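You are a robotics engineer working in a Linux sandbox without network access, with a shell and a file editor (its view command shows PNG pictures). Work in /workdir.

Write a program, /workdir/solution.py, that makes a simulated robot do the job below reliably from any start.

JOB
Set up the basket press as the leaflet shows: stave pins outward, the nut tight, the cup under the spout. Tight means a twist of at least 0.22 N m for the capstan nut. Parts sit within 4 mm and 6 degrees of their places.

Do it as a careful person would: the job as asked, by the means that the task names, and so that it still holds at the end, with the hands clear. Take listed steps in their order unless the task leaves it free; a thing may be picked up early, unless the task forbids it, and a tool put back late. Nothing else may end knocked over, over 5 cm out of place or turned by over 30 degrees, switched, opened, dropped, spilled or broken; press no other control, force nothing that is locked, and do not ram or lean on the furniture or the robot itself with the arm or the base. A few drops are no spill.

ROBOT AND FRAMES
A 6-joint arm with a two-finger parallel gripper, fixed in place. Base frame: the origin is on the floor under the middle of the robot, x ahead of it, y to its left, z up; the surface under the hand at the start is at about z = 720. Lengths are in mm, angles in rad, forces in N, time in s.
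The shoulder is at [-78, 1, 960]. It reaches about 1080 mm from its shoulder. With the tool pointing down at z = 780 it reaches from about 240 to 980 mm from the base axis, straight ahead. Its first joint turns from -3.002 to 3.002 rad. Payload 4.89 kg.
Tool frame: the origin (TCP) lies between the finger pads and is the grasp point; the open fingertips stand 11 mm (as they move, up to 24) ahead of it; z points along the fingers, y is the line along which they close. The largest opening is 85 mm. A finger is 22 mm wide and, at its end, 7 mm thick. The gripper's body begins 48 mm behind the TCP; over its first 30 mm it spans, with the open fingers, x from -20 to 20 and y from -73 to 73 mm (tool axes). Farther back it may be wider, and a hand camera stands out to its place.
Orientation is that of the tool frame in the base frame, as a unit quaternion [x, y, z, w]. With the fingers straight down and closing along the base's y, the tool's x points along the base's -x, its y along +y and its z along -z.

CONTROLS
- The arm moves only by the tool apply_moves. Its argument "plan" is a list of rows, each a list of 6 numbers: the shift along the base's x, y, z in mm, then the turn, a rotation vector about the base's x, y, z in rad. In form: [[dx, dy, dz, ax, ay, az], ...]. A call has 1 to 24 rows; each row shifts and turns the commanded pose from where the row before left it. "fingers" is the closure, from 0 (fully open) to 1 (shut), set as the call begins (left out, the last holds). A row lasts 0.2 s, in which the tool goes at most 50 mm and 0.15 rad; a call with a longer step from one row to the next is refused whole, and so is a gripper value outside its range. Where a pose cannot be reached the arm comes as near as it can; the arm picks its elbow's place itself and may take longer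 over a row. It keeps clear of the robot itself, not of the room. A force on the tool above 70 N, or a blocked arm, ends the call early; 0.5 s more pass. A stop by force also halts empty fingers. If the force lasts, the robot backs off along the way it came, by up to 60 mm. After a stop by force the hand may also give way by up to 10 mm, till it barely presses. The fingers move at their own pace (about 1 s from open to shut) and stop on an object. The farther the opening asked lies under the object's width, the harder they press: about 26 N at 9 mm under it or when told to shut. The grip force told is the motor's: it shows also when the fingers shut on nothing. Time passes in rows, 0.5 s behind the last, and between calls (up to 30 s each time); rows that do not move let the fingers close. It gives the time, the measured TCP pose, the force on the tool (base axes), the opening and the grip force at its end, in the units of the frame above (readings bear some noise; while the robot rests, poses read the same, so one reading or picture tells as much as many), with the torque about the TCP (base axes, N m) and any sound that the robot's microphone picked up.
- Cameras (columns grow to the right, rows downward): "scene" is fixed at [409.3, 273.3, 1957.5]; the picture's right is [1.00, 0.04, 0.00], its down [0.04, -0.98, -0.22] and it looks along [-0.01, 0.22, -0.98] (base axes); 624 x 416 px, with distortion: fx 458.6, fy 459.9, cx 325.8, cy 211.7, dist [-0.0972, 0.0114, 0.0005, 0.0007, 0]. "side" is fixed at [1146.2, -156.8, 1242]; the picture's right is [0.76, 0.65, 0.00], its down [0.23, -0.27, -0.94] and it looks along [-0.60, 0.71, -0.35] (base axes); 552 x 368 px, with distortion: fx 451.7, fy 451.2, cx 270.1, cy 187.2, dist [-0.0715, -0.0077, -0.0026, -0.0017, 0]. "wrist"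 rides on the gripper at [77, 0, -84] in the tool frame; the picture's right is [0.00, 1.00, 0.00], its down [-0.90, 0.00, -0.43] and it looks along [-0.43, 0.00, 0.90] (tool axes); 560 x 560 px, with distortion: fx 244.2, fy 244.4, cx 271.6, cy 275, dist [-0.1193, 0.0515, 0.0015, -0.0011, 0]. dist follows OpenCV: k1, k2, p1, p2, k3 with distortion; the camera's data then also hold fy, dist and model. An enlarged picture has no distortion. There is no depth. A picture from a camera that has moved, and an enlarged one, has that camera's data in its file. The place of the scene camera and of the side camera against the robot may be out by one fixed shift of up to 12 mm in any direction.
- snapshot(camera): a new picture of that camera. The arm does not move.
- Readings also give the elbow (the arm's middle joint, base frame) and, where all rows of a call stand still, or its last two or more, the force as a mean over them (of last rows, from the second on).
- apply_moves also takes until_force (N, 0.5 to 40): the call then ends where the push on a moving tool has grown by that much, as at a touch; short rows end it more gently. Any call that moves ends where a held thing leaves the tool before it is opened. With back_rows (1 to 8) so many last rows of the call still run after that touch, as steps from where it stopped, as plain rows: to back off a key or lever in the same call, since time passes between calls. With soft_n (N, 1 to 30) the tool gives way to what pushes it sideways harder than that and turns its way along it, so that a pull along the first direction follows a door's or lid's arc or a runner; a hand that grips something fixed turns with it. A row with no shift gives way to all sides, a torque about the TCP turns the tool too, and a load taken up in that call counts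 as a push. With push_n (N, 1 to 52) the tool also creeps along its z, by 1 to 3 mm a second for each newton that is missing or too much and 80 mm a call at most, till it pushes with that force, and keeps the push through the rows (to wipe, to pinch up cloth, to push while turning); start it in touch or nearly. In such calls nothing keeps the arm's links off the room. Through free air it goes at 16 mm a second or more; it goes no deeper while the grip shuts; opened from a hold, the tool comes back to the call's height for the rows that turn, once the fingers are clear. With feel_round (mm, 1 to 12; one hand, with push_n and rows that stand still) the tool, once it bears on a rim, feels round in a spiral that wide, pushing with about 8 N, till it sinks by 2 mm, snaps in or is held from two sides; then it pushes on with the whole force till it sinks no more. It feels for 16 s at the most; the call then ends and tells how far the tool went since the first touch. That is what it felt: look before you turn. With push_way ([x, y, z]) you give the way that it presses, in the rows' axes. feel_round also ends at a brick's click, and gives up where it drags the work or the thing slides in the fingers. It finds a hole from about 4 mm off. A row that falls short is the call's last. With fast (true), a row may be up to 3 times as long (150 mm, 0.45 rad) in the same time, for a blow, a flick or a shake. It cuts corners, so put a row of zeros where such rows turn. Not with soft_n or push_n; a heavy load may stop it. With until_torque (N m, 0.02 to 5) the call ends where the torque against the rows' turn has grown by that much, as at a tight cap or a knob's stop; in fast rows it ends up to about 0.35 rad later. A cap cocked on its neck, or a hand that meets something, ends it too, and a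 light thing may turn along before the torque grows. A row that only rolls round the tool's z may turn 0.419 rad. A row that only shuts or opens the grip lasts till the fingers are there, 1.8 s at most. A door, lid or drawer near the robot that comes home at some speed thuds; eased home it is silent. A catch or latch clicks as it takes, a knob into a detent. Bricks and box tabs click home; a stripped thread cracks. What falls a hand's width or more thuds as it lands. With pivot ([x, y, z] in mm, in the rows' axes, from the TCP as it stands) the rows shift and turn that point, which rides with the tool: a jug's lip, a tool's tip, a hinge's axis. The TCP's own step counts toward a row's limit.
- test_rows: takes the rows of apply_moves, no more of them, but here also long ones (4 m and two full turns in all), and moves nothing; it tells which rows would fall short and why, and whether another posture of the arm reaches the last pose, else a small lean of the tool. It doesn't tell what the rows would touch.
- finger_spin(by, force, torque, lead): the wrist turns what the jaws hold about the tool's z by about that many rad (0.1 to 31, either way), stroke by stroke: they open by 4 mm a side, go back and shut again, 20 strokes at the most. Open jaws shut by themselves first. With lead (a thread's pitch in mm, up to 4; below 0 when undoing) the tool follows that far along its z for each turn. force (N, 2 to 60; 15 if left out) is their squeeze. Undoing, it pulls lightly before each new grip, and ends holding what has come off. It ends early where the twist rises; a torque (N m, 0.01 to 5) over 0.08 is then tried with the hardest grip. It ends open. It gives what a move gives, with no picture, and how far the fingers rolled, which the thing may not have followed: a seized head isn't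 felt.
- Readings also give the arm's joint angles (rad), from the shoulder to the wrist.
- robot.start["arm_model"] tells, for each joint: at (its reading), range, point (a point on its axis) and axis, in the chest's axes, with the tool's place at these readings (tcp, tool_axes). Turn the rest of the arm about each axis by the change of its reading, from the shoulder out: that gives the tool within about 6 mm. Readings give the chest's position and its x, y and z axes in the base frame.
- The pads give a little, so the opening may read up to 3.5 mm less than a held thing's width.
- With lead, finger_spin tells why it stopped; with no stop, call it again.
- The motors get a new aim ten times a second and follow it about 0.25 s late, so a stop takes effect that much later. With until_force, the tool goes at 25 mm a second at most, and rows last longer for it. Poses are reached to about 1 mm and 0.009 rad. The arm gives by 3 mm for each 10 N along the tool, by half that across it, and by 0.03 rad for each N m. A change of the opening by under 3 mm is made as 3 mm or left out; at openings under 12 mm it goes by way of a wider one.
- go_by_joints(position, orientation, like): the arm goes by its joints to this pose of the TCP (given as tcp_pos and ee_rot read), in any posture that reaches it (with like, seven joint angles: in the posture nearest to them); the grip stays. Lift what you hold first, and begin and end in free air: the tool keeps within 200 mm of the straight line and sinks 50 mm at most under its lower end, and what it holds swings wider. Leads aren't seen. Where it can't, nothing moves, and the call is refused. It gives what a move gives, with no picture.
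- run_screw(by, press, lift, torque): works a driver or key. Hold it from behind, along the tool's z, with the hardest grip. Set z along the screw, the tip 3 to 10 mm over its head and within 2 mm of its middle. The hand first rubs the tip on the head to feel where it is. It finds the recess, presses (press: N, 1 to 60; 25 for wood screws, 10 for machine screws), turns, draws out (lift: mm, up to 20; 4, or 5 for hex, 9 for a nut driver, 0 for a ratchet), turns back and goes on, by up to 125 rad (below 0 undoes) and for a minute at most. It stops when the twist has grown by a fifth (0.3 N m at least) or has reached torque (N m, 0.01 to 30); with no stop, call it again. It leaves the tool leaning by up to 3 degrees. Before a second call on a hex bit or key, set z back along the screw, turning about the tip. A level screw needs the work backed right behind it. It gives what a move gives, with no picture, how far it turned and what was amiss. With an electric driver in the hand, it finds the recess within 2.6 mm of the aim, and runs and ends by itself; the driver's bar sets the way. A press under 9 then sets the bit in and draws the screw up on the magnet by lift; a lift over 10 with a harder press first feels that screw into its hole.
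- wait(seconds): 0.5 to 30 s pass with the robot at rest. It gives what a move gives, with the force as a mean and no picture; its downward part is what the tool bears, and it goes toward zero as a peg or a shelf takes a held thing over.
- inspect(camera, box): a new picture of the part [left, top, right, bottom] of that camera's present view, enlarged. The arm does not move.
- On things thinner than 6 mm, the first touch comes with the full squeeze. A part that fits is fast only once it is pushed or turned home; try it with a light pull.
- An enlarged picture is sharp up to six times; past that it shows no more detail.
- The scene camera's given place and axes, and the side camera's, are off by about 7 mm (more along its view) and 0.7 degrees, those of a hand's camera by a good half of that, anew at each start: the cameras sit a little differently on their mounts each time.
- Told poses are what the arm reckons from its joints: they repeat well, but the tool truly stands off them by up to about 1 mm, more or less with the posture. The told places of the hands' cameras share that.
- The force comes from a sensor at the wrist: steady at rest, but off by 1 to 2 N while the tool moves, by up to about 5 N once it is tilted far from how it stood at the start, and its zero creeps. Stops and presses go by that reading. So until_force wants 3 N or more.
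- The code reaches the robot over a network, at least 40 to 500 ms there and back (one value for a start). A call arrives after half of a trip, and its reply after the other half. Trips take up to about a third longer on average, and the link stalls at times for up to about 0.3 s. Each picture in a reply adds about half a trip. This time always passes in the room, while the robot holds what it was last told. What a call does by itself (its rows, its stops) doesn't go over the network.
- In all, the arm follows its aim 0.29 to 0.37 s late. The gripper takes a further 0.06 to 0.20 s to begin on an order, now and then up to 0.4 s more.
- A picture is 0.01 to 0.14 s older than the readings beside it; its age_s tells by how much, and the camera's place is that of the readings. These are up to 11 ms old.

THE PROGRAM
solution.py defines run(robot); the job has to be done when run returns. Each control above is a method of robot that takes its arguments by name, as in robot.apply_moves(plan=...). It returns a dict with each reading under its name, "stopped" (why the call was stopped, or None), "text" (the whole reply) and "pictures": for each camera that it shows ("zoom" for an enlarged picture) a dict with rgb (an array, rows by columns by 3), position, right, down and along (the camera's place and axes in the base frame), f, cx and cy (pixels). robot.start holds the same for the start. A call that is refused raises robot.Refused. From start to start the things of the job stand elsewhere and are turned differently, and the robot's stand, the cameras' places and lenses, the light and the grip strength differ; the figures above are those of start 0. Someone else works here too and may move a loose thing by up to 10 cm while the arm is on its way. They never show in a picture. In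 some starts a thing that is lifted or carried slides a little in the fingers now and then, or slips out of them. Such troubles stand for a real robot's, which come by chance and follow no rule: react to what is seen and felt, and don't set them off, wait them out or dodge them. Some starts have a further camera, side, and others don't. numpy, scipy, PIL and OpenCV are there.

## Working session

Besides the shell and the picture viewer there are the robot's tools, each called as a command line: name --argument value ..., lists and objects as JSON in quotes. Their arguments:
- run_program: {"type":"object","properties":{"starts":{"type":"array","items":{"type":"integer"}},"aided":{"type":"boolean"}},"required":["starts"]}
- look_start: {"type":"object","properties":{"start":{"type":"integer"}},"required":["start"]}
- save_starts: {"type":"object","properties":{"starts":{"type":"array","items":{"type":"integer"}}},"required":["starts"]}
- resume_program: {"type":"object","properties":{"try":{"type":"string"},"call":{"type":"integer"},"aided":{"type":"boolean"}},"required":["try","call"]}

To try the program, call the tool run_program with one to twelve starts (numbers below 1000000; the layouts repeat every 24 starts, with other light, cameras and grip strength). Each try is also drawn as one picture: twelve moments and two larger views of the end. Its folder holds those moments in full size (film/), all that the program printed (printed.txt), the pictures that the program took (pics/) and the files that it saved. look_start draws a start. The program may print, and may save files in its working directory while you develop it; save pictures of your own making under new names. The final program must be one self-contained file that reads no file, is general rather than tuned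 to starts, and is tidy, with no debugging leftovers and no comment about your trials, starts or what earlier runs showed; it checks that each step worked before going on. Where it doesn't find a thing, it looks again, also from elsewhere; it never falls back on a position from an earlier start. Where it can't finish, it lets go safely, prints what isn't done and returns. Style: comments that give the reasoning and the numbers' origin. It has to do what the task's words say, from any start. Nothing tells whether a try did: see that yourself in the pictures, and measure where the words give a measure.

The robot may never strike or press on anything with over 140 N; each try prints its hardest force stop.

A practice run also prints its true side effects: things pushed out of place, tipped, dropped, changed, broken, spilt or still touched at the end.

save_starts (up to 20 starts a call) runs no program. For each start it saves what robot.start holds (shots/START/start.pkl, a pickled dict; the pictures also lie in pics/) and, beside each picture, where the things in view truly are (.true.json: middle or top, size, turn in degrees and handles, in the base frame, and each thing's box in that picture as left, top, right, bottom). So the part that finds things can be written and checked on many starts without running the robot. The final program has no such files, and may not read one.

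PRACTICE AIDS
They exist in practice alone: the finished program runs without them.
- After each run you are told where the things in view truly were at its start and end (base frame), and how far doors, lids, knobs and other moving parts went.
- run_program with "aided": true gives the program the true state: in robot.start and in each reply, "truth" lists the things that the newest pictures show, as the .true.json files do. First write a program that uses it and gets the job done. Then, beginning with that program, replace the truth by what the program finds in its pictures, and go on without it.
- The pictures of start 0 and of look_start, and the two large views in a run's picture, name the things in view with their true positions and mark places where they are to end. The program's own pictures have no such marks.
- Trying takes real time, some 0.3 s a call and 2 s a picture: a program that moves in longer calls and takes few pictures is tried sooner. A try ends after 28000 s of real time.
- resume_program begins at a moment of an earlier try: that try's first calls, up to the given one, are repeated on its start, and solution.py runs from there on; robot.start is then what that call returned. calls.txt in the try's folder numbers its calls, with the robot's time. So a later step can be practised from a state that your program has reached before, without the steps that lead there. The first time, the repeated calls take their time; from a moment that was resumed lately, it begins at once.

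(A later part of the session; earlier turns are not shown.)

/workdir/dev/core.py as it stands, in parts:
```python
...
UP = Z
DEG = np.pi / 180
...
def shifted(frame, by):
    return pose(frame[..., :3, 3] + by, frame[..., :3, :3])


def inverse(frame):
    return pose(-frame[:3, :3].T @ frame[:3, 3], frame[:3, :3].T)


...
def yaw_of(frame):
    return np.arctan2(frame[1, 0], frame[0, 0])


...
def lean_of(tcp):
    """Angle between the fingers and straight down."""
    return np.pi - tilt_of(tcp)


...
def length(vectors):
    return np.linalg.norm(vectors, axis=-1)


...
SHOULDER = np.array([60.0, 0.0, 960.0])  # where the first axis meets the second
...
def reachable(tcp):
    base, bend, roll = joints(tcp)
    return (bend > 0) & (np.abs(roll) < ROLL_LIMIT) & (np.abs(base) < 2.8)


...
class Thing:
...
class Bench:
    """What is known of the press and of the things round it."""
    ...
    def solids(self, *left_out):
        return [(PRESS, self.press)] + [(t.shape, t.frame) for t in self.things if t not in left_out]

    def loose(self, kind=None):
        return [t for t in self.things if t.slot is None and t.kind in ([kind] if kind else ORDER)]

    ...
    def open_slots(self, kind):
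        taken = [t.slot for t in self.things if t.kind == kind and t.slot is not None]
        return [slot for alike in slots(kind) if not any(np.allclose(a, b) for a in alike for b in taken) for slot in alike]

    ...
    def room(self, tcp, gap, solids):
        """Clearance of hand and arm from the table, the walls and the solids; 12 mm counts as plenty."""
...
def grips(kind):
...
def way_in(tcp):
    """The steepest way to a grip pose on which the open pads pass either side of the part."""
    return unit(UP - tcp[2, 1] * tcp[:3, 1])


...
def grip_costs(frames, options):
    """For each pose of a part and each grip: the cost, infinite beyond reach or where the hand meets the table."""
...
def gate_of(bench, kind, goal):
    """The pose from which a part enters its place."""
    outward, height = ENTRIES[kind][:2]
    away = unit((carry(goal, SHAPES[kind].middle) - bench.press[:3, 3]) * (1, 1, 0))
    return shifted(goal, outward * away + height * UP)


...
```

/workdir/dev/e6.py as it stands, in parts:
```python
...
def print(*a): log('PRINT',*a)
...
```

```bash
cd /workdir/dev; cat src/40_vision.py src/45_find.py src/47_hunt.py | cut -c1-170
```

```text
# ------------------------------------------------------------------------------------ vision

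def edge_field(rgb, floor=None):
    """Edges as a field of doubled angles, near length 1 on a clear edge whatever its contrast."""
    gx, gy = (cv2.Sobel(rgb, cv2.CV_32F, *order, scale=1 / 8) for order in ((1, 0), (0, 1)))
    xx, yy, xy = (gx * gx).sum(2), (gy * gy).sum(2), (gx * gy).sum(2)
    floor = floor or max(16.0, 9 * float(np.median(xx + yy)))  # three times the noise, 4 levels at least
    return np.dstack([xx - yy, 2 * xy]) / (xx + yy + floor)[..., None]


def doubled_angle(normals):
    return np.c_[normals[:, 0] ** 2 - normals[:, 1] ** 2, 2 * normals[:, 0] * normals[:, 1]]


class View:
    """One picture with its camera. mount corrects the camera's told pose, in its own axes;
    blue is the table's colour as this camera sees it."""

    def __init__(self, picture, mount=None, tcp=None, gap=FULL_GAP, blue=(0, 0)):
        left, _, right = np.linalg.svd(np.c_[picture["right"], picture["down"], picture["along"]])
        self.told = pose(picture["position"], left @ right)
        self.mount = np.eye(4) if mount is None else mount
        self.tcp, self.gap, self.blue = tcp, gap, blue
        self.focal = np.array([picture["f"], picture.get("fy", picture["f"])])
        self.centre = np.array([picture["cx"], picture["cy"]])
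        self.distortion = np.array(picture.get("dist", np.zeros(5)), float)
        self.raw = np.asarray(picture["rgb"])
        self.size = np.array(self.raw.shape[1::-1])

    def rgb(self):
        return cv2.GaussianBlur(np.float32(self.raw), (0, 0), 0.8)

    def tinted(self, blue):
        self.blue = blue
        self.__dict__.pop("hue", None)
        return self

    @property
    def camera(self):
        return self.told @ self.mount

    @property
    def eye(self):
        return self.camera[:3, 3]

    def project(self, points):
        seen = carry(inverse(self.camera), points)
        flat = seen[..., :2] / np.maximum(seen[..., 2:], 1e-3)
        if self.distortion.any():
            k1, k2, p1, p2, _ = self.distortion
            x, y = np.clip(flat[..., 0], -1.6, 1.6), np.clip(flat[..., 1], -1.6, 1.6)
            r2 = x * x + y * y
            gain = 1 + k1 * r2 + k2 * r2 * r2
            flat = np.stack([x * gain + 2 * p1 * x * y + p2 * (r2 + 2 * x * x),
                             y * gain + p1 * (r2 + 2 * y * y) + 2 * p2 * x * y], -1)
        return flat * self.focal + self.centre

    def inside(self, pixels, margin=2):
        return ((pixels >= margin) & (pixels < self.size - 1 - margin)).all(-1)

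    def scale(self, point):
        """Pixels for each mm at a point."""
        return self.focal[0] / max(carry(inverse(self.camera), point)[2], 30.0)

    @staticmethod
    def read(image, pixels):
        """Values of an image between its pixels; 0 outside it."""
        grid = np.clip(pixels, -9, 9999).astype(np.float32)
        values = cv2.remap(image, np.atleast_2d(grid[..., 0]), np.atleast_2d(grid[..., 1]), cv2.INTER_LINEAR)
        return values.reshape(pixels.shape[:-1] + image.shape[2:])

    def grain(self):
        return edge_field(self.rgb)

    def hue(self):
        """The two colour measures of TINTS for each pixel."""
        return np.log(self.rgb + 4) @ np.float32([[1, 1], [0, -2], [-1, 1]]) - np.float32(self.blue)

    def hand_triangles(self):
        if self.tcp is None:
            return np.zeros((0, 3, 3))
        return carry(self.tcp, hand_at(round(self.gap)).triangles)


def occluders(view, middle, radius, others):
    """Triangles of the hand, and of those other things that may stand before a ball."""
    sight = middle - view.eye
    found = [view.hand_triangles]
    for shape, frame in others:
        to_other = carry(frame, shape.middle) - view.eye
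        share = np.clip(to_other @ sight / (sight @ sight), 0, 1)
        if length(to_other - share * sight) < shape.radius + radius * share:
            found.append(carry(frame, shape.triangles))
    return np.concatenate(found)


class Outline:
    """The edge points of a shape that a view shows: its contour, and its creases."""

    def __init__(self, view, shape, frame, others=()):
        eye = carry(inverse(frame), view.eye)
        facing = (shape.beside * (eye - shape.edge)[:, None]).sum(2) > 0
        contour = facing[:, 0] != facing[:, 1]
        keep = np.flatnonzero(contour | (facing.all(1) & shape.crease))
        keep = keep[view.inside(view.project(carry(frame, shape.edge[keep])))]
        lifted = shape.edge[keep] + 0.15 * shape.beside[keep].sum(1)  # off the surface, which would hide itself
        clear = ~hidden(lifted, eye, shape.triangles)
        keep, lifted = keep[clear], lifted[clear]
        screen = occluders(view, carry(frame, shape.middle), shape.radius, others)
        keep = keep[~hidden(carry(frame, lifted), view.eye, screen)]
        self.view, self.points, self.tangents, self.contour = view, shape.edge[keep], shape.tangent[keep], contour[keep]
        self.found = self.normals = self.weights = None

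    def pixels(self, frame):
        """The points in the picture, and the unit normals of their edges there."""
        pixels = self.view.project(carry(frame, self.points))
        along = unit(self.view.project(carry(frame, self.points + 0.5 * self.tangents)) - pixels)
        return pixels, np.c_[-along[:, 1], along[:, 0]]

    def match(self, frame, window):
        """Seek each point's edge within a window (pixels) along its normal."""
        pixels, normals = self.pixels(frame)
        steps = np.arange(-window - 1, window + 1.01, 0.5)
        ladder = pixels[:, None] + normals[:, None] * steps[:, None]
        sideways = normals[:, None, ::-1] * (1.5, -1.5)
        profile = sum(View.read(self.view.rgb, ladder + k * sideways) for k in (-1, 0, 1)) / 3
        slope, steps = length(profile[:, 2:] - profile[:, :-2]), steps[2:-2]
        before, here, after = slope[:, :-2], slope[:, 1:-1], slope[:, 2:]
        peaks = np.where((here >= before) & (here >= after), here, 0)
        best = np.arange(len(pixels)), np.argmax(np.sqrt(peaks) * np.exp(-0.5 * (steps / (0.8 * window)) ** 2), 1)
        between = (before[best] - after[best]) / np.minimum(before[best] - 2 * here[best] + after[best], -1e-6)
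        self.found = pixels + normals * (steps[best[1]] + 0.25 * np.clip(between, -1, 1))[:, None]
        self.normals = normals
        # A step of 20 levels a pixel is a sure edge. Creases are rounded, so they count for less.
        self.weights = (np.minimum(peaks[best], 20) / 20 * (peaks[best] > 3) * np.where(self.contour, 1.0, 0.6)
                        * self.view.inside(pixels, window + 2))

    def misfit(self, frame):
        return ((self.view.project(carry(frame, self.points)) - self.found) * self.normals).sum(1)

    def support(self, frame):
        """For each point, about 1 where the picture has an edge of its direction, else about 0."""
        pixels, normals = self.pixels(frame)
        return (View.read(self.view.grain, pixels) * doubled_angle(normals)).sum(1)


def solve(misfit, weights, spread, tolerance, start=None):
    """Robust Gauss-Newton. spread is how far each unknown is likely to lie from 0; a misfit
    well over the tolerance (pixels) is taken for a wrong edge."""
    values = np.zeros(len(spread)) if start is None else start
    base = misfit(values)
    slopes = np.array([(misfit(values + 1e-4 * e) - base) / 1e-4 for e in np.eye(len(values))]).T
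    prior, change = 1 / np.asarray(spread) ** 2, np.zeros(len(values))
    for _ in range(8):
        trust = weights ** 2 / (1 + ((base + slopes @ change) / tolerance) ** 2)
        change = -np.linalg.solve(slopes.T @ (slopes * trust[:, None]) + np.diag(prior),
                                  slopes.T @ (trust * base) + prior * values)
    return values + change


def nudged(frame, values, basis):
    """A pose shifted by values[:3] and turned by values[3:], along and about the axes of basis."""
    return basis @ pose(values[:3], turn(values[3:])) @ inverse(basis) @ frame


STANDING = (20, 20, 1e-4, 1e-6, 1e-6, 0.3)  # a thing that rests at a known height: x, y and yaw are free
FREE = (20, 20, 20, 0.3, 0.3, 0.3)


def refine(shape, frame, views, others=(), spread=STANDING, reach=2.5, basis=None):
    """Pull a pose, good to about reach (mm), onto the pictures' edges."""
    basis = pose(carry(frame, shape.middle)) if basis is None else basis
    values, now = np.zeros(6), frame
    for share in (1.0, 0.7, 0.45, 0.3, 0.0):
        if share in (1.0, 0.45):
            outlines = [o for o in (Outline(view, shape, now, others) for view in views) if len(o.points) > 5]
        if not outlines:
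            break
        windows = [max(2.0, round(share * reach * o.view.scale(carry(now, shape.middle)))) for o in outlines]
        for outline, window in zip(outlines, windows):
            outline.match(now, window)
        values = solve(lambda v: np.concatenate([o.misfit(nudged(frame, v, basis)) for o in outlines]),
                       np.concatenate([o.weights for o in outlines]), spread, max(windows) / 4, values)
        now = nudged(frame, values, basis)
    return now


def sweep(shape, frame, views, span, step, turns=(0.0,), others=(), basis=None):
    """Try shifts within +-span and the given turns, in the x-y plane of basis (else a level one).
    Returns the pose whose edges fit best."""
    middle = carry(frame, shape.middle)
    basis = pose(middle) if basis is None else basis
    steps = np.arange(-span, span + 1e-6, step)
    shifts = np.array([(x, y, 0) for x in steps for y in steps]) @ basis[:3, :3].T
    fields = [cv2.GaussianBlur(view.grain, (0, 0), max(0.6, 0.45 * step * view.scale(middle))) for view in views]
    best, best_score = frame, -np.inf
    for angle in turns:
        turned = nudged(frame, (0, 0, 0, 0, 0, angle), basis)
        scores, count = np.zeros(len(shifts)), 1
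        for view, field in zip(views, fields):
            outline = Outline(view, shape, turned, others)
            if len(outline.points) > 5:
                thin = slice(None, None, len(outline.points) // 250 + 1)
                normals = outline.pixels(turned)[1][thin]
                pixels = view.project(carry(turned, outline.points[thin]) + shifts[:, None])
                scores += (View.read(field, pixels) * doubled_angle(normals)).sum((1, 2))
                count += len(normals)
        if scores.max() / count > best_score:
            best, best_score = shifted(turned, shifts[scores.argmax()]), scores.max() / count
    return best


def edge_support(shape, frame, views, others=()):
    """Mean support of a shape's contour in the views, and the number of points it rests on."""
    values = [np.zeros(0)]
    for view in views:
        outline = Outline(view, shape, frame, others)
        if len(outline.points):
            values.append(outline.support(frame)[outline.contour])
    values = np.concatenate(values)
    return (values.mean() if len(values) else 0.0), len(values)


def tint_match(hue, kind):
    """Near 1 for colours within a kind's range, near 0 well outside it."""
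    first, second, first_width, second_width = TINTS.get(kind, (0, 0, np.inf, np.inf))
    off = ((hue[..., 0] - first) / first_width) ** 2 + ((hue[..., 1] - second) / second_width) ** 2
    return 1 / (1 + off * off * off)


def tint_support(kind, shape, frame, views, others=()):
    """How much of a shape's visible surface has the colour of that kind."""
    values = [np.zeros(1)]
    thin = slice(None, None, len(shape.face) // 300 + 1)
    for view in views:
        eye = carry(inverse(frame), view.eye)
        points = (shape.face + 0.2 * shape.normal)[thin][(unit(eye - shape.face) * shape.normal).sum(1)[thin] > 0.2]
        points = carry(frame, points[~hidden(points, eye, shape.triangles)])
        points = points[view.inside(view.project(points))]
        points = points[~hidden(points, view.eye, occluders(view, carry(frame, shape.middle), shape.radius, others))]
        if len(points):
            values.append(tint_match(View.read(view.hue, view.project(points)), kind))
    return np.concatenate(values).mean()


def spot_tray(view):
    """The red tray round its grey floor: returns the middle and how red the ring is."""
    logs = np.log(view.rgb + 3)
    # This measure ignores a warm or cool light. The tray has 0.4 to 0.8; tiles and woods have under 0.2.
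    red = np.clip((logs @ (1, -2, 1) - 0.2) / 0.2, 0, 1).astype(np.float32)
    step = 3.0
    grid = np.stack(np.meshgrid(np.arange(-600, 1200, step), np.arange(-1100, 1100, step), [TABLE + 85.0]), -1)[:, :, 0]
    flat = View.read(red, view.project(grid))
    radius = step * length(np.stack(np.meshgrid(np.arange(-42, 43), np.arange(-42, 43)), -1))
    ring, rest = (radius > 64) & (radius < 95), (radius < 58) | ((radius > 105) & (radius < 125))
    score = cv2.filter2D(flat, -1, (ring / ring.sum() - rest / rest.sum()).astype(np.float32))
    best = np.unravel_index(score.argmax(), score.shape)
    return grid[best] * (1, 1, 0) + TABLE * UP, float(score[best])


def calibrate(views, frames):
    """Solve for the camera's mount and the press's pose together. frames holds the press as each
    view alone shows it; they disagree by the mount's error, which turns with the tool."""
    press = level(*np.mean([f[:2, 3] for f in frames], 0), TABLE, yaw_of(frames[0]))
    outlines = [Outline(view, PRESS, frame) for view, frame in zip(views, frames)]
    spread = (20, 20, 0.05, 1e-6, 1e-6, 0.1) + (6,) * 3 + (0.01,) * 3

    def misfit(values):
        for view in views:
            view.mount = pose(values[6:9], turn(values[9:]))
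        return np.concatenate([o.misfit(nudged(press, values[:6], press)) for o in outlines])

    values = np.zeros(12)
    for tolerance in (20.0, 3.0, 1.0, 0.6, 0.5):
        if tolerance != 3.0:
            for outline, frame in zip(outlines, frames):
                outline.match(frame, 3.0)
        values = solve(misfit, np.concatenate([o.weights for o in outlines]), spread, tolerance, values)
        error = np.abs(misfit(values))[np.concatenate([o.weights for o in outlines]) > 0.3]
        frames = [nudged(press, values[:6], press)] * len(views)
    return frames[0], views[0].mount, float(np.median(error))


class TopView:
    """Several views laid on one level grid. Only at its true height does an edge fall on the same
    cells in all of them, so a shape is sought by its upper edges, each in the slice of its height."""

    STEP = 2.0

    def __init__(self, views, frame, bounds):
        self.views, self.frame = views, frame
        xs, ys = np.arange(*bounds[:2], self.STEP), np.arange(*bounds[2:], self.STEP)
        self.grid = np.stack(np.meshgrid(xs, ys, [0.0]), -1)[:, :, 0]
        self.weights = [self._weight(view) for view in views]
        self.slices = {}

    @staticmethod
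    def _weight(view):
< truncated lines 303-411 >
...iews if v.inside(v.project(middle), 10)), key=lambda v: length(v.eye - middle))[:5]
    frame = refine(shape, sweep(shape, frame, views, span, 1.0 if span < 9 else 2.0, turns, others), views, others)
    if kind == "stave" and tilt_of(frame) < 5 * DEG:
        frame = max((frame, frame @ level(yaw=np.pi)), key=lambda f: pin_evidence(f, views, others))
    if kind == "hoop" and tilt_of(frame) < 5 * DEG:
        frame = on_lugs(frame, views, others, 15 if len(views) == 1 else 90)
    frame = refine(shape, frame, views, others, reach=1.5)
    return frame, likeness(kind, frame, views, others)


# How far a part is likely to be off in the pads' frame, whose z is the closing line:
SIDEWAYS = (1e-4, 1e-4, 0.7, 0.004, 0.004, 1e-6)  # with the play of the fingers
TAKEN = (0.7, 0.7, 0.3, 0.004, 0.004, 1e-6)  # as they close on it
SLID = (1.0, 1.0, 0.3, 0.004, 0.004, 0.015)  # from where a slide was found to end


def slid(shape, frame, view, pads, others):
    """A held part's pose after a slide along the pads, or None if the picture shows no slide."""
    basis = pads @ level(yaw=np.arctan2(-pads[2, 1], -pads[2, 0]))  # its x points down
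    outline = Outline(view, shape, frame, others)
    if len(outline.points) < 30:
        return None
    # The camera lies in the plane of the pads, so only the edges across that plane tell a slide.
    points, (pixels, normals) = carry(frame, outline.points), outline.pixels(frame)
    telling = np.hypot(*(((view.project(points + way) - pixels) * normals).sum(1) for way in basis[:3, :2].T))
    keep = np.flatnonzero(telling > 0.25 * telling.max())
    keep = keep[::len(keep) // 150 + 1]
    points, doubled = points[keep], doubled_angle(normals[keep])
    field = cv2.GaussianBlur(view.grain, (0, 0), 0.8)
    shifts = np.array([(x, y, 0) for x in np.arange(-4, 16, 0.5) for y in np.arange(-3, 3.1, 0.5)])
    # A part sinks, and swings as far as its weight hangs to one side; anything else needs more proof.
    lever = abs(carry(inverse(basis) @ frame, shape.middle)[1])
    swing = np.clip(4 + lever / 2, 4, 40) * DEG
    doubt = 0.04 * np.abs(shifts[:, 1]) + 0.002 * shifts[:, 0] + 0.04 * np.maximum(0, -shifts[:, 0])
    step = 0.7 / length(points - basis[:3, 3]).max()
    angles = step * np.arange(-round(swing / step), round(swing / step) + 1)
    scores = np.array([(View.read(field, view.project(
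        carry(nudged(np.eye(4), (0, 0, 0, 0, 0, angle), basis), points) + (shifts @ basis[:3, :3].T)[:, None]))
        * doubled).sum(2).mean(1) - doubt - 0.15 * abs(angle) / swing for angle in angles])
    angle, shift = np.unravel_index(scores.argmax(), scores.shape)
    unmoved = scores[np.abs(angles) < 1.5 * step][:, length(shifts) < 0.8].max()
    if scores.max() < unmoved + 0.08:
        return None
    return refine(shape, nudged(frame, (*shifts[shift], 0, 0, angles[angle]), basis), [view], others, SLID, 0.8, basis)


class Eyes:
    """The wrist camera."""

    def __init__(self, arm):
        self.arm = arm
        self.lens = arm.robot.start["pictures"]["wrist"]
        self.mount, self.blue = np.eye(4), (0, 0)

    def look(self, points, margin=10.0):
        """An enlarged picture that holds the points, with a margin (mm) round them."""
        camera = self.arm.tcp @ CAMERA
        right, down, along, position = camera[:3].T
        whole = View(dict(self.lens, position=position, right=right, down=down, along=along), self.mount)
        points = np.atleast_2d(points)
        pixels = np.clip(whole.project(points), 0, whole.size)
        low, high = pixels.min(0), pixels.max(0)
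        # Six times is the greatest enlargement that adds detail.
        half = (high - low).max() / 2 + margin * whole.scale(points.mean(0))
        half = np.clip(half, whole.size.min() / 12, whole.size.min() / 2 - 1)
        middle = np.clip((low + high) / 2, half, whole.size - 1 - half)
        corners = [int(v) for v in (*(middle - half), *(middle + half))]
        picture = self.arm.robot.inspect(camera="wrist", box=corners)["pictures"]["zoom"]
        return View(picture, self.mount, self.arm.tcp, self.arm.gap, self.blue)

    def look_at(self, shape, frame, margin=10.0):
        return self.look(carry(frame, shape.hull), margin)


class Hunt:
    """Seeks a part that may lie anyhow. Many poses are drawn where the pictures show its colour
    and nothing known accounts for it; each then climbs towards a better fit, and the best stay."""

    SHRINK = 2  # the pictures are read at half their size, about 1.2 mm a pixel

    def __init__(self, kind, views, solids, seed=0):
        self.kind, self.shape, self.views = kind, SHAPES[kind], views
        self.chance = np.random.default_rng(seed)
        self.depths, self.colours = zip(*(self._evidence(view, solids) for view in views))
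        self.grains = [self._strange_edges(view, solids, depth) for view, depth in zip(views, self.depths)]

    def _evidence(self, view, solids):
        """How far each pixel sees before it meets something known, and what it says for the kind:
        from -1 for another colour to 1 for its own colour where that is not to be expected."""
        size = view.size // self.SHRINK
        match = cv2.resize(tint_match(view.hue, self.kind), size, interpolation=cv2.INTER_AREA)
        expected = cv2.resize(tint_match(view.hue, "table"), size, interpolation=cv2.INTER_AREA)
        depth = np.full_like(match, 1e4)
        clouds = [carry(frame, shape.cloud) for shape, frame in solids] + [carry(view.tcp, hand_at(round(view.gap)).skin)]
        for points in clouds:
            ranges = carry(inverse(view.camera), points)[:, 2]
            pixels = np.int32(view.project(points) / self.SHRINK)
            keep = (ranges > 20) & ((pixels >= 0) & (pixels < size)).all(1)
            if keep.any():
                own = np.full_like(depth, 1e4)
                np.minimum.at(own, (pixels[keep, 1], pixels[keep, 0]), ranges[keep])
                spot = np.ones((2 * int(view.focal[0] / self.SHRINK * 3 / np.median(ranges[keep]) + 0.5) + 1,) * 2)
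                own = cv2.erode(own, spot)
                # A known thing's colour is judged from its pixels some way round.
                shown = np.float32(own < depth)
                usual = cv2.blur(match * shown, (75, 75)) / (cv2.blur(shown, (75, 75)) + 1e-6)
                expected, depth = np.where(shown > 0, np.minimum(1, 1.5 * usual), expected), np.minimum(depth, own)
        return depth, (match * (2 - expected) - 1) * (self.kind in TINTS)

    def _strange_edges(self, view, solids, depth):
        """A view's edges, less those of the known things."""
        strange = np.ones(view.grain.shape[:2], np.float32)
        for shape, frame in solids:
            outline = Outline(view, shape, frame)
            if len(outline.points):
                seen = carry(inverse(view.camera) @ frame, outline.points)
                shown = seen[:, 2] < View.read(depth, view.project(carry(frame, outline.points)) / self.SHRINK) + 15
                ends = outline.points[shown, None] + outline.tangents[shown, None] * [[-2.5], [2.5]]
                cv2.polylines(strange, list(np.int32(view.project(carry(frame, ends)).round())), False, 0, 3)
        return cv2.resize(view.grain * strange[..., None], depth.shape[::-1], interpolation=cv2.INTER_AREA)

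    def _maps(self, blur):
        return [np.dstack([depth, cv2.GaussianBlur(colour, (0, 0), blur / 2), blur ** 0.7 * cv2.GaussianBlur(grain, (0, 0), blur)])
                for depth, colour, grain in zip(self.depths, self.colours, self.grains)]

    def _read(self, view, image, seen):
        """An image's values at points in the camera's frame; 0 where something known hides them."""
        pixels = (seen[..., :2] / seen[..., 2:] * np.float32(view.focal) + np.float32(view.centre - 0.5)) / self.SHRINK
        values = View.read(image, pixels)
        return values[..., 1:] * (seen[..., 2:] < values[..., :1] - 1)

    def score(self, frames, maps, count):
        """How well each pose fits, judged by a count of the points on its faces and edges."""
        if len(frames) > 30000:
            return np.concatenate([self.score(half, maps, count) for half in np.array_split(frames, 2)])
        shape = self.shape
        faces = self.chance.permutation(len(shape.face))[:count]
        edges = self.chance.permutation(np.flatnonzero(shape.crease))[:count]
        face, normal, edge, tangent, beside = (np.float32(v) for v in (
            shape.face[faces], shape.normal[faces], shape.edge[edges], shape.tangent[edges], shape.beside[edges]))
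        area, lines = np.zeros((2, len(frames)))
        for view, image in zip(self.views, maps):
            to_camera = np.float32(inverse(view.camera) @ frames)
            axes, place = to_camera[:, :3, :3].swapaxes(1, 2), to_camera[:, None, :3, 3]
            sight = -unit(np.float32(shape.middle) + (axes * place).sum(2))  # towards the camera, in the part's frame
            area += (self._read(view, image, face @ axes + place)[..., 0] * np.maximum(0, sight @ normal.T)).mean(1)
            seen, along = edge @ axes + place, tangent @ axes
            x, y = (along[..., k] - seen[..., k] / seen[..., 2] * along[..., 2] for k in (0, 1))
            values = self._read(view, image, seen)
            support = (values[..., 1] * (y * y - x * x) - values[..., 2] * 2 * x * y) / (np.hypot(x, y) + 0.05)
            lines += (support * (np.maximum(sight @ beside[:, 0].T, sight @ beside[:, 1].T) > 0)).mean(1)
        return (2 * area + lines) / len(maps)

    def _on_table(self, frames):
        return shifted(frames, np.outer(np.maximum(0, TABLE - (frames[:, 2, :3] @ self.shape.hull.T).min(1) - frames[:, 2, 3]), UP))

    def draw(self, point, reach, count):
        """Poses that have a point of an edge where the views agree on an edge and on the colour."""
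        steps = np.arange(-reach, reach, 3.0)
        cells = np.stack(np.meshgrid(point[0] + steps, point[1] + steps, TABLE + np.arange(6, SPINDLE_TOP, 4.0)), -1)
        cells, votes = cells.reshape(len(steps), -1, 3), 0
        for view, image in zip(self.views, self._maps(1.0)):
            values = self._read(view, image, np.float32(carry(inverse(view.camera), cells)))
            votes += np.minimum(values[..., 0] + 0.6, 1) * np.minimum(length(values[..., 1:]) + 0.1, 0.6)
        odds = np.float64(np.maximum(votes.ravel(), 0)) ** 5 + 1e-9
        cells = cells.reshape(-1, 3)[self.chance.choice(len(odds), count, p=odds / odds.sum())]
        # A third are turned anyhow, a third as they would rest on the table, a third stand nearly upright.
        axes = Rotation.random(count, self.chance).as_matrix()
        spins = turn(np.outer(self.chance.uniform(0, 2 * np.pi, count // 3), UP))
        axes[1::3] = spins @ self.chance.choice([facing_down(way) for way in [-Z, *RESTS[self.kind]]], count // 3)
        axes[2::3] = spins @ turn(self.chance.normal(0, 0.2, (count // 3, 3)))
        edges = self.chance.choice(self.shape.edge[self.shape.crease], count)
        return self._on_table(pose(cells - (axes @ edges[..., None])[..., 0], axes))

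    def best(self, point, reach):
        """The few poses that fit best within a reach of a point."""
        frames, middle = self.draw(point, reach, 30000 * round(1 + (self.shape.radius / 60) ** 3)), self.shape.middle
        for keep, stride, blur, count in ((1500, 9, 4, 24), (500, 6, 3, 32), (200, 4, 2.2, 40), (80, 2.5, 1.5, 60), (30, 1.5, 1, 90)):
            maps = self._maps(blur)
            frames = frames[np.argsort(-self.score(frames, maps, count))]
            frames = self.distinct(frames, stride)[:keep]
            for _ in range(3):
                tries = 6 + 600 // keep
                jumps = self.chance.normal(0, stride / 2, (2, tries, len(frames), 3)) * (np.arange(tries) > 0)[:, None, None]
                axes = frames[:, :3, :3] @ turn((jumps[0] / self.shape.arms).reshape(-1, 3)).reshape(tries, -1, 3, 3)
                tried = self._on_table(pose(carry(frames, [middle])[:, 0] + jumps[1] - axes @ middle, axes).reshape(-1, 4, 4))
                scores = self.score(tried, maps, count).reshape(tries, -1)
                frames = tried.reshape(tries, -1, 4, 4)[scores.argmax(0), np.arange(len(frames))]
        return self.distinct(frames[np.argsort(-scores.max(0))], 8.0)[:3]

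    def distinct(self, frames, apart):
        """Of poses that fill much the same space, the first."""
        spread = frames[:, :3, :3] @ np.diag(self.shape.face.std(0)) @ frames[:, :3, :3].swapaxes(1, 2)
        marks = np.c_[carry(frames, [self.shape.middle])[:, 0], spread[:, [0, 1, 2, 0, 0, 1], [0, 1, 2, 1, 2, 2]]]
        return frames[np.sort(np.unique(np.round(marks / apart), axis=0, return_index=True)[1])]


def flip(axis, height, angle=np.pi):
    return level(z=height) @ pose(axes=turn(axis * angle)) @ level(z=-height)


# Turns that leave a part's bulk much where it was; only its small features tell them apart.
FLIPS = {"stave": [flip(X, 49), flip(Y, 49), flip(Z, 49)], "plate": [flip(Y, 6)], "block": [flip(X, 15.1, np.pi / 2)],
         "disc": [flip(X, 3.5)], "nut": [flip(X, 17), flip(X, 13.5), flip(X, 17, np.pi / 2), flip(X, 17, -np.pi / 2)],
         "cup": [flip(X, 21)]}


def sunk(shape, frame, solids):
    """How deep a shape lies in the table or in other solids."""
    points = carry(frame, shape.edge)
    depth = TABLE - points[:, 2].min()
    for other, place in solids:
        if length(carry(place, other.middle) - carry(frame, shape.middle)) < other.radius + shape.radius:
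            local = carry(inverse(place), points)
            apart, nearest = KDTree(other.face).query(local, 3)
            under = ((other.face[nearest] - local[:, None]) * other.normal[nearest]).sum(2).min(1)
            depth = max(depth, np.sort(np.where(under > apart[:, 0] - 2.5, under, 0))[-3])
    return depth


def seek(kind, views, solids, point, reach, seed):
    """The likeliest pose of a part that may lie anyhow, and its likeness."""
    shape, found = SHAPES[kind], []
    for guess in Hunt(kind, views, solids, seed).best(point, reach):
        for frame in [guess] + [guess @ change for change in FLIPS.get(kind, [])]:
            frame = refine(shape, frame, views, solids, FREE, 3.5)
            if kind == "hoop":
                frame = on_lugs(frame, views, solids, 90)
            frame = refine(shape, frame, views, solids, FREE, 2.0)
            score = likeness(kind, frame, views, solids) - 0.06 * max(0, sunk(shape, frame, solids) - 1)
            found.append((score + (0.5 * pin_evidence(frame, views, solids) if kind == "stave" else 0), score, frame))
    _, score, frame = max(found, key=lambda entry: entry[0])
    if kind in ("bag", "hoop", "block") and tilt_of(frame) > np.pi / 2:  # these are the same either way up
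        frame = frame @ flip(Y, shape.middle[2])
    if tilt_of(frame) < 3 * DEG and abs(frame[2, 3] - TABLE) < 3:
        frame = refine(shape, level(*frame[:2, 3], TABLE, yaw_of(frame)), views, solids)
    return frame, score
```

```bash
cd /workdir; ls runs; ls runs/019_start3 | grep state | head; ls runs/019_start1 | grep state | tail -8; cat dev/t8.py dev/t21.py
```

```text
002_start1
003_start0
005_start0
006_start0
007_start0
007_start17
007_start5
007_start7
008_start1
008_start10
008_start16
008_start17
008_start2
008_start3
008_start4
008_start5
008_start6
008_start7
008_start8
008_start9
009_start0
010_start0
011_start0
011_start2
011_start4
011_start5
012_start0
013_start0
014_start0
014_start1
014_start2
014_start3
014_start4
014_start5
015_start0
016_start1
016_start3
016_start6
016_start7
016_start8
017_start0
018_start0
019_start1
019_start2
019_start3
019_start4
019_start5
019_start7
state_0052_bag.pkl
state_0076_bag.pkl
state_0093_bag.pkl
state_0109_bag.pkl
state_0125_bag.pkl
state_0141_bag.pkl
state_0157_bag.pkl
state_0173_bag.pkl
state_0189_bag.pkl
state_0205_bag.pkl
state_0511_block.pkl
state_0528_block.pkl
state_0545_block.pkl
state_0562_block.pkl
state_0579_block.pkl
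state_0596_block.pkl
state_0613_block.pkl
state_0630_block.pkl
from sv import *
import time
GT=pickle.load(open('gt.pkl','rb'))
DRAW='-d' in sys.argv
for s in [int(a) for a in sys.argv[1:] if a.isdigit()]:
    P,V=load(s)
    B=Bench(P);B.things=[Thing(k,T) for k,T in GT[s]]+[Thing('rack',P@level(-280,y)) for y in (-20.3,84.7)]
    out=[];t00=time.time();im=mosaic(P,[v for t,v in V if t=='survey']) if DRAW else None
    def route(t,gr,g,tag):
        t0=time.time()
        held=inverse(gr.local)
        part=carry(held,np.r_[t.shape.hull,thinned(t.shape.cloud,8.0)])
        w=Terrain(B,t).route(shifted(t.frame@gr.local,8*UP),g@gr.local,part,hand_at(round(gr.width)).skin)
        if w is None: out.append('%s NOROUTE'%tag);return
        w=np.array(w);m=carry(w,[carry(held,t.shape.middle)])[:,0];low=carry(w,part)[...,2].min(1)-TABLE
        if DRAW:
            print(tag,'rows',len(paced(list(w),25)),'low max %.0f mean %.0f'%(low.max(),low.mean()),'lean %.0f %.0f'%(lean_of(w[0])/DEG,lean_of(w[-1])/DEG),'%.1fs'%(time.time()-t0))
            for q,l in zip(carry(inverse(P),m),low): cv2.circle(im,(int(q[0]+800)//2,int(480-q[1])//2),1,(255,int(255-min(255,l*1.5)),0),-1)
    for kind in ORDER:
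        free=list(slots(kind))
        while free:
            t0=time.time();goals=[P@T for sl in free for T in sl]
            r=plan_transfer(B,B.loose(kind),goals)
            if time.time()-t0>8: out.append('%s slow %.0f'%(kind,time.time()-t0))
            if r is None:
                for t in B.loose(kind):
                    r=plan_aside(B,t,goals)
                    if r: out.append('%s aside(r%d tilt%d w%d %.0fs)'%(kind,length(t.middle[:2]-SHOULDER[:2]),lean_of(t.frame@r[0].local)/DEG,r[0].width,time.time()-t0));route(t,r[0],shifted(r[1],20*UP),kind);t.frame=r[1];break
                if r: continue
                t=B.loose(kind)[0];g=goals[0];out.append('%s STUCK r=%d %s %.0fs'%(kind,length(t.middle[:2]-SHOULDER[:2]),carry(inverse(P),t.middle).round(),time.time()-t0))
            else:
                t,gr,g=r
                o,h=ENTRIES[kind][:2]
                route(t,gr,shifted(g,o*unit((carry(g,t.shape.middle)-P[:3,3])*(1,1,0))+h*UP),kind)
            t.frame=g;t.slot=1;free=[sl for sl in free if not any(np.allclose(P@T,g) for T in sl)]
    print(s,out,'%.0fs'%(time.time()-t00),flush=True)
    if DRAW: sheet([cv2.resize(im,None,fx=1.5,fy=1.5)],'/tmp/a.png',1)
from sv import *
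import core,inspect
src=inspect.getsource(Terrain.route).replace("        return list(tcps) if reachable(tcps).all() else None","""        r=reachable(tcps)
        if not r.all():
            b,bend,roll=joints(tcps);i=np.flatnonzero(~r)
            print('  bad',len(i),'of',len(r),'idx',i[0],i[-1],'bend0',(bend[i]==0).sum(),'roll',np.abs(roll[i]).max().round(2),'rolls',roll[[0,-1]],'z',(tcps[i,2,3]-TABLE).min().round(),(tcps[i,2,3]-TABLE).max().round(),'at',carry(inverse(self.press),tcps[i[len(i)//2],:3,3]).round(),'start',carry(inverse(self.press),start[:3,3]).round(),'lean',(lean_of(tcps[[0,-1]])/DEG).round(),'r',length(tcps[i[len(i)//2],:2,3]-SHOULDER[:2]).round())
        return list(tcps) if reachable(tcps).all() else None""")
import textwrap
exec(textwrap.dedent(src),core.__dict__);Terrain.route=core.route
exec(open('t8.py').read().split('\n',1)[1])
```

```bash
cd /workdir/dev; cat > t22.py <<'EOF'
import sys,pickle,time
from core import *
np.set_printoptions(suppress=True,precision=2,linewidth=200)
def load(f):
    st=pickle.load(open(f,'rb'));B=Bench(st['press'])
    for k,fr,sl in st['things']:
        t=Thing(k,fr);t.slot=sl;B.things.append(t)
    return B
if __name__=='__main__':
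  for f,kind in (('../runs/019_start3/state_0076_bag.pkl','bag'),('../runs/019_start1/state_0511_block.pkl','block')):
    B=load(f);P=B.press
    print(f,'press',P[:3,3],yaw_of(P)/DEG,'r',length(P[:2,3]-SHOULDER[:2]))
    for t in B.things:
        if t.kind==kind: print(' ',t.kind,(inverse(P)@t.frame)[:3,3],yaw_of(inverse(P)@t.frame)/DEG,t.slot is not None)
    things=B.loose(kind);goals=[P@s for s in B.open_slots(kind)]
    options=[g for g in grips(kind) if g.fits]
    places=grip_costs(goals,options);picks=grip_costs([t.frame for t in things],options)
    gates=np.array([shifted(gate_of(B,kind,g),40*UP) for g in goals])
    print(' finite places',np.isfinite(places).sum(1),'picks',np.isfinite(picks).sum(1))
    rows=[]
    for k,g in enumerate(goals):
        for j,gr in enumerate(options):
            if np.isfinite(places[k,j]) and gr.sound and gr.wide-gr.width>10:
                tcp=g@gr.local
                rows.append((min(B.room(shifted(tcp,b*way_in(tcp)),gr.slack,B.solids(*things)) for b in (0,20,50)),reachable(gates[k]@gr.local),lean_of(tcp)/DEG,places[k,j],picks[0,j],*gr.local[:3,3],gr.width))
    rows=np.array(rows,float);rows=rows[np.argsort(-rows[:,0])]
    print(len(rows));print(rows[:12])
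EOF
time python3 t22.py
```

```text
../runs/019_start3/state_0076_bag.pkl press [771.23  92.73 720.  ] -44.977455616895774 r 717.2496412612893
  bag [-0.6  -1.48 90.  ] 1.3708942140188933 True
  bag [-236.07 -183.88    0.  ] -8.648372123348727 False
 finite places [1042] picks [1040]
372
[[  1.42   1.    37.5    6.25   6.25 -30.63  33.1   45.85  47.6 ]
 [  1.42   1.    37.5    8.08   8.08 -30.63  33.1   45.85  47.6 ]
 [  1.33   1.    30.     6.94   6.94 -28.73  33.1   47.12  47.6 ]
 [  1.33   1.    30.     5.44   5.44 -28.73  33.1   47.12  47.6 ]
 [  1.23   1.    15.     5.14   5.14 -24.52  33.1   48.87  47.6 ]
 [  1.23   1.    37.5    7.08   7.08 -28.8   33.1   43.47  47.6 ]
 [  1.23   1.    15.     4.36   4.36 -24.52  33.1   48.87  47.6 ]
 [  1.23   1.    37.5    5.25   5.25 -28.8   33.1   43.47  47.6 ]
 [  1.23   1.    30.     4.44   4.44 -27.23  33.1   44.53  47.6 ]
 [  1.23   1.    22.5    4.81   4.81 -26.68  33.1   48.13  47.6 ]
 [  1.23   1.    30.     5.94   5.94 -27.23  33.1   44.53  47.6 ]
 [  1.23   1.    22.5    5.96   5.96 -26.68  33.1   48.13  47.6 ]]
../runs/019_start1/state_0511_block.pkl press [330.16 709.48 720.  ] -0.16319649615942194 r 759.1726434657429
  block [-189.12 -144.81   -0.  ] 0.011727164727954468 False
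  block [ 20.16   0.47 168.  ] 91.97919086710702 True
 finite places [1352 1352] picks [1836]
1204
[[  1.27   1.    60.    10.56    inf -45.42   0.    28.06  25.8 ]
 [  1.27   1.    60.     9.56    inf -42.82   0.    26.56  25.8 ]
 [  1.27   1.    60.    13.16  13.16 -45.42   0.    28.06  25.8 ]
 [  1.27   1.    60.    12.16  12.16 -42.82   0.    26.56  25.8 ]
 [  1.27   1.    60.    13.16  13.16  45.42   0.    28.06  25.8 ]
 [  1.27   1.    60.     9.56    inf  42.82   0.    26.56  25.8 ]
 [  1.27   1.    60.    10.56    inf  45.42   0.    28.06  25.8 ]
 [  1.27   1.    60.    12.16  12.16  42.82   0.    26.56  25.8 ]
 [  1.27   1.    67.5   14.86  14.86  46.58   0.    25.7   25.8 ]
 [  1.27   1.    67.5   12.09    inf  46.58   0.    25.7   25.8 ]
 [  1.27   1.    67.5   12.09    inf -46.58   0.    25.7   25.8 ]
 [  1.27   1.    67.5   14.86  14.86 -46.58   0.    25.7   25.8 ]]
real	0m12.665s
user	0m12.578s
sys	0m0.165s
```

```bash
cd /workdir/runs; grep -an "SETDOWN\|PRINT" 019_start7/log.txt | cut -c1-150 | head -30; ls 019_start7 | grep -v "^v[0-9]\|state" ; tail -30 019_start1/printed.txt | cut -c1-200
```

```text
51:[ 294] PRINT Trying again: the stave has left the fingers.
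57:[ 349]   SETDOWN [255.36 -29.66   5.  ] tilt 90 call 152
60:[ 357] PRINT Trying again: the hand met something on its way.
62:[ 360]   SETDOWN [255.36 -29.66   5.  ] tilt 90 call 157
65:[ 364] PRINT Trying again: the hand met something on its way.
67:[ 366]   SETDOWN [255.36 -29.66   5.  ] tilt 90 call 162
70:[ 371] PRINT Trying again: the hand met something on its way.
72:[ 374]   SETDOWN [255.36 -29.66   5.  ] tilt 90 call 167
81:[ 430]   SETDOWN [290.   5.   0.] tilt 0 call 196
83:[ 435] PRINT Trying again: the stave has left the fingers.
89:[ 481]   SETDOWN [290.  20.   0.] tilt 0 call 219
91:[ 484] PRINT Trying again: the stave has left the fingers.
97:[ 528]   SETDOWN [290.  20.   0.] tilt 0 call 242
191:[ 848]   SETDOWN [-385. -145.    0.] tilt 0 call 429
217:[ 916] PRINT Trying again: the stave needs another grip.
222:[ 928]   SETDOWN [-385. -145.    0.] tilt 0 call 478
255:[1058] PRINT Trying again: the fingers closed to 0.0 mm on the plate.
276:[1158] PRINT Trying again: the plate has left the fingers.
321:[1344] PRINT Trying again: the disc has left the fingers.
calls.txt
film
film.png
log.txt
pics
printed.txt
solution.py
```

```bash
cd /workdir/runs; sed -n 46,104p 019_start7/log.txt | cut -c1-230
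```

```text
[ 276] PICK stave [-221.31  -95.5    49.  ] tilt 0 lean 22 pad [ 0.  0. 85.] w 10 26 call 121
[ 280]    fit stave moved [0.16 0.52 0.   0.   0.   0.8 ] score 0.76 v013
[ 287]      rows t=237 3 0 {} -> [-223.69 -100.9    99.  ] F [-0.21 -0.63  1.41] T [0.17, 0.01, 0.01] gap 10.1 
[ 289]   INSERT [  0.  -67.1  72. ] 180 call 129
[ 294]      rows t=243 20 None {} -> [ -77.03 -112.03  121.9 ] F [0.3 0.2 1.3] T [-0.04, 0.1, -0.02] gap 0.0 stopped in row 14: the held thing left the tool; the commanded pose is now the measured one
[ 294] PRINT Trying again: the stave has left the fingers.
[ 294] REVIEW [ -75.57 -116.09   71.72] call 130
[ 326]    seek stave [ -56.57 -115.12   14.21] tilt 82 score 0.63 v014
[ 326] STEP stave call 145 t 271.2
[ 332] PICK stave [ -56.57 -115.12   14.21] tilt 82 lean 12 pad [ 0.  9. 49.] w 34 50 call 145
[ 346]      rows t=294 3 0 {} -> [ -57.16 -119.87   36.1 ] F [-0.61 -0.77  1.33] T [0.15, -0.02, 0.03] gap 33.9 
[ 349]   SETDOWN [255.36 -29.66   5.  ] tilt 90 call 152
[ 356]    load ok [ 0.55 -0.    0.    0.   -0.01 -0.  ] v015
[ 357]      rows t=304 1 None {'until_force': 4} -> [290.34   4.77  47.5 ] F [-0.6  0.1  0.1] T [-0.01, -0.07, -0.02] gap 33.9 stopped in row 1: touch
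[ 357] PRINT Trying again: the hand met something on its way.
[ 360]    load ok [ 0.02 -0.    0.    0.   -0.01 -0.  ] v016
[ 360]   SETDOWN [255.36 -29.66   5.  ] tilt 90 call 157
[ 363]    load ok [-0.09 -0.    0.   -0.   -0.01 -0.  ] v017
[ 364]      rows t=308 1 None {'until_force': 4} -> [290.06   4.62  47.5 ] F [-0.8 -0.5  0.7] T [0.06, -0.11, -0.01] gap 33.9 stopped in row 1: touch
[ 364] PRINT Trying again: the hand met something on its way.
[ 366]    load ok [ 0.02 -0.    0.    0.   -0.01 -0.  ] v018
[ 366]   SETDOWN [255.36 -29.66   5.  ] tilt 90 call 162
[ 369]    load ok [-0.19 -0.    0.    0.   -0.02 -0.  ] v019
[ 371]      rows t=313 1 None {'until_force': 4} -> [290.41   5.12  47.  ] F [-0.6 -0.4 -0.3] T [0.08, -0.08, 0.01] gap 33.9 stopped in row 1: touch
[ 371] PRINT Trying again: the hand met something on its way.
[ 374]    load ok [-0.2  -0.    0.    0.   -0.03 -0.  ] v020
[ 374]   SETDOWN [255.36 -29.66   5.  ] tilt 90 call 167
[ 377]    load ok [ 0.17  0.   -0.    0.   -0.03  0.  ] v021
[ 380]      rows t=319 10 None {'until_force': 4} -> [289.92   3.78  46.  ] F [-0.8  0.2  1.1] T [0.09, -0.1, 0.02] gap 33.9 stopped in row 3: touch
[ 380]    lower 18.6 F [-0.8  0.2  1.1]
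[ 383] REVIEW [290.   5.   5.] call 174
[ 410]    seek stave [293.1    3.08  10.07] tilt 84 score 0.87 v022
[ 410] STEP stave call 188 t 350.2
[ 411] PICK stave [293.1    3.08  10.07] tilt 84 lean 39 pad [ 0.   -2.12 84.12] w 34 50 call 188
[ 427]      rows t=372 3 0 {} -> [259.24 -24.8   26.1 ] F [-0.33 -0.78  0.5 ] T [0.13, -0.08, 0.04] gap 33.9 
[ 430]   SETDOWN [290.   5.   0.] tilt 0 call 196
[ 435]      rows t=377 24 None {} -> [259.51  18.33 101.4 ] F [-0.9  0.4 -0.4] T [-0.08, -0.11, 0.04] gap 0.0 stopped in row 17: the held thing left the tool; the commanded pose is now the measured one
[ 435] PRINT Trying again: the stave has left the fingers.
[ 435] REVIEW [292.58   5.37  71.09] call 197
[ 466]    seek stave [311.48  14.92  10.05] tilt 83 score 0.79 v023
[ 466] STEP stave call 212 t 406.9
[ 467] PICK stave [311.48  14.92  10.05] tilt 83 lean 38 pad [ 0.   -2.12 84.12] w 34 50 call 212
[ 479]      rows t=427 3 0 {} -> [270.89  30.43  27.1 ] F [-1.47  1.49 -1.86] T [-0.23, 0.02, 0.16] gap 33.9 
[ 481]   SETDOWN [290.  20.   0.] tilt 0 call 219
[ 484]      rows t=430 24 None {} -> [271.88  31.28  77.6 ] F [-1.9  1.8 -2.7] T [-0.3, -0.01, 0.21] gap 0.0 stopped in row 5: the held thing left the tool; the commanded pose is now the measured one
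[ 484] PRINT Trying again: the stave has left the fingers.
[ 484] REVIEW [311.64  13.75  60.56] call 220
[ 512]    seek stave [309.79  15.05  10.29] tilt 83 score 0.79 v024
[ 512] STEP stave call 235 t 459.5
[ 514] PICK stave [309.79  15.05  10.29] tilt 83 lean 38 pad [ 0.   -2.12 84.12] w 34 50 call 235
[ 525]      rows t=479 3 0 {} -> [270.47  31.28  26.9 ] F [-1.53  1.85 -2.24] T [-0.31, 0.05, 0.2] gap 33.9 
[ 528]   SETDOWN [290.  20.   0.] tilt 0 call 242
[ 538]    load ok [-0.37  0.    0.    0.    0.45  0.08] v025
[ 543]      rows t=494 13 None {'until_force': 4} -> [287.86  31.14  94.1 ] F [-2.9  2.5 -0.9] T [-0.18, -0.12, 0.11] gap 33.9 stopped in row 11: touch
[ 543]    lower 0.9 F [-2.9  2.5 -0.9]
[ 546] REVIEW [290.  20.  49.] call 250
[ 570]    seek stave [290.15  20.42  49.  ] tilt 0 score 0.84 v026
[ 570] STEP stave call 264 t 521.1
[ 571] PICK stave [290.15  20.42  49.  ] tilt 0 lean 22 pad [ 0.  0. 85.] w 10 26 call 264
```

```bash
cd /workdir/runs/019_start7; python3 -c "
import cv2,glob,numpy as np
f=[glob.glob('v%03d*'%i)[0] for i in (14,15,21,22,23,25)]
ims=[cv2.resize(cv2.imread(x),(420,420)) for x in f]
cv2.imwrite('/tmp/a.png',np.vstack([np.hstack(ims[:3]),np.hstack(ims[3:])]))"; sed -n 150,176p calls.txt | cut -c1-220
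```

```text
150 294.5 s apply_moves
151 294.7 s inspect
152 296.2 s apply_moves
153 302.0 s apply_moves
154 302.2 s inspect
155 303.5 s apply_moves
156 304.7 s apply_moves
157 304.9 s inspect
158 306.7 s apply_moves
159 306.9 s inspect
160 308.5 s apply_moves
161 309.7 s apply_moves
162 309.8 s inspect
163 311.6 s apply_moves
164 311.8 s inspect
165 313.4 s apply_moves
166 314.8 s apply_moves
167 314.9 s inspect
168 316.7 s apply_moves
169 316.9 s inspect
170 318.1 s apply_moves
171 319.4 s apply_moves
172 321.2 s apply_moves
173 322.9 s apply_moves
174 324.3 s apply_moves
175 329.5 s apply_moves
176 329.7 s inspect
```

View /tmp/a.png

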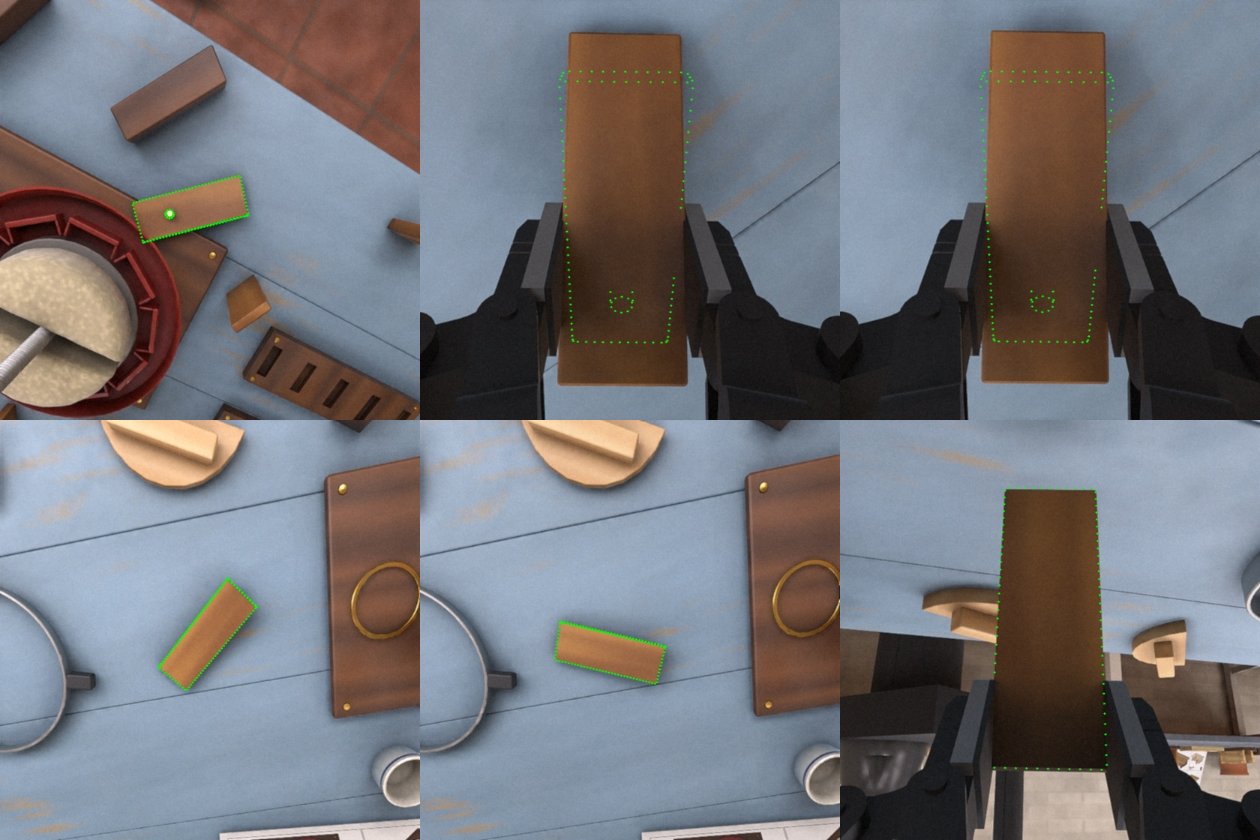

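```bash
cd /workdir/runs/019_start7; ls pics | sed -n 1,400p | tr '\n' ' ' | cut -c1-1500; echo; grep -n inspect calls.txt | awk -F: '$1>125 && $1<160' 
```

```text
000_scene.json 000_scene.png 000_side.json 000_side.png 000_wrist.json 000_wrist.png 001_scene.json 001_scene.png 003_zoom.json 003_zoom.png 006_zoom.json 006_zoom.png 008_zoom.json 008_zoom.png 011_zoom.json 011_zoom.png 015_zoom.json 015_zoom.png 017_zoom.json 017_zoom.png 020_zoom.json 020_zoom.png 022_zoom.json 022_zoom.png 024_zoom.json 024_zoom.png 027_zoom.json 027_zoom.png 029_zoom.json 029_zoom.png 032_zoom.json 032_zoom.png 034_zoom.json 034_zoom.png 036_zoom.json 036_zoom.png 039_zoom.json 039_zoom.png 041_zoom.json 041_zoom.png 044_zoom.json 044_zoom.png 046_zoom.json 046_zoom.png 048_zoom.json 048_zoom.png 051_zoom.json 051_zoom.png 053_zoom.json 053_zoom.png 055_zoom.json 055_zoom.png 058_zoom.json 058_zoom.png 060_zoom.json 060_zoom.png 062_zoom.json 062_zoom.png 065_zoom.json 065_zoom.png 071_zoom.json 071_zoom.png 075_zoom.json 075_zoom.png 080_zoom.json 080_zoom.png 081_zoom.json 081_zoom.png 089_zoom.json 089_zoom.png 093_zoom.json 093_zoom.png 099_zoom.json 099_zoom.png 1003_zoom.json 1003_zoom.png 1008_zoom.json 1008_zoom.png 1011_zoom.json 1011_zoom.png 1015_zoom.json 1015_zoom.png 1016_zoom.json 1016_zoom.png 1023_zoom.json 1023_zoom.png 1026_zoom.json 1026_zoom.png 1028_zoom.json 1028_zoom.png 1030_zoom.json 1030_zoom.png 1032_zoom.json 1032_zoom.png 1034_zoom.json 1034_zoom.png 1036_zoom.json 1036_zoom.png 1038_zoom.json 1038_zoom.png 104_zoom.json 104_zoom.png 109_zoom.json 109_zoom.png 110_zoom.json 110_zoom.png 118_zoom.json 118_zoom.png 120_zoom.j

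128:128 237.5 s inspect
133:133 250.7 s inspect
135:135 253.7 s inspect
137:137 256.8 s inspect
139:139 259.8 s inspect
141:141 262.9 s inspect
143:143 265.9 s inspect
145:145 271.4 s inspect
151:151 294.7 s inspect
154:154 302.2 s inspect
157:157 304.9 s inspect
159:159 306.9 s inspect
```

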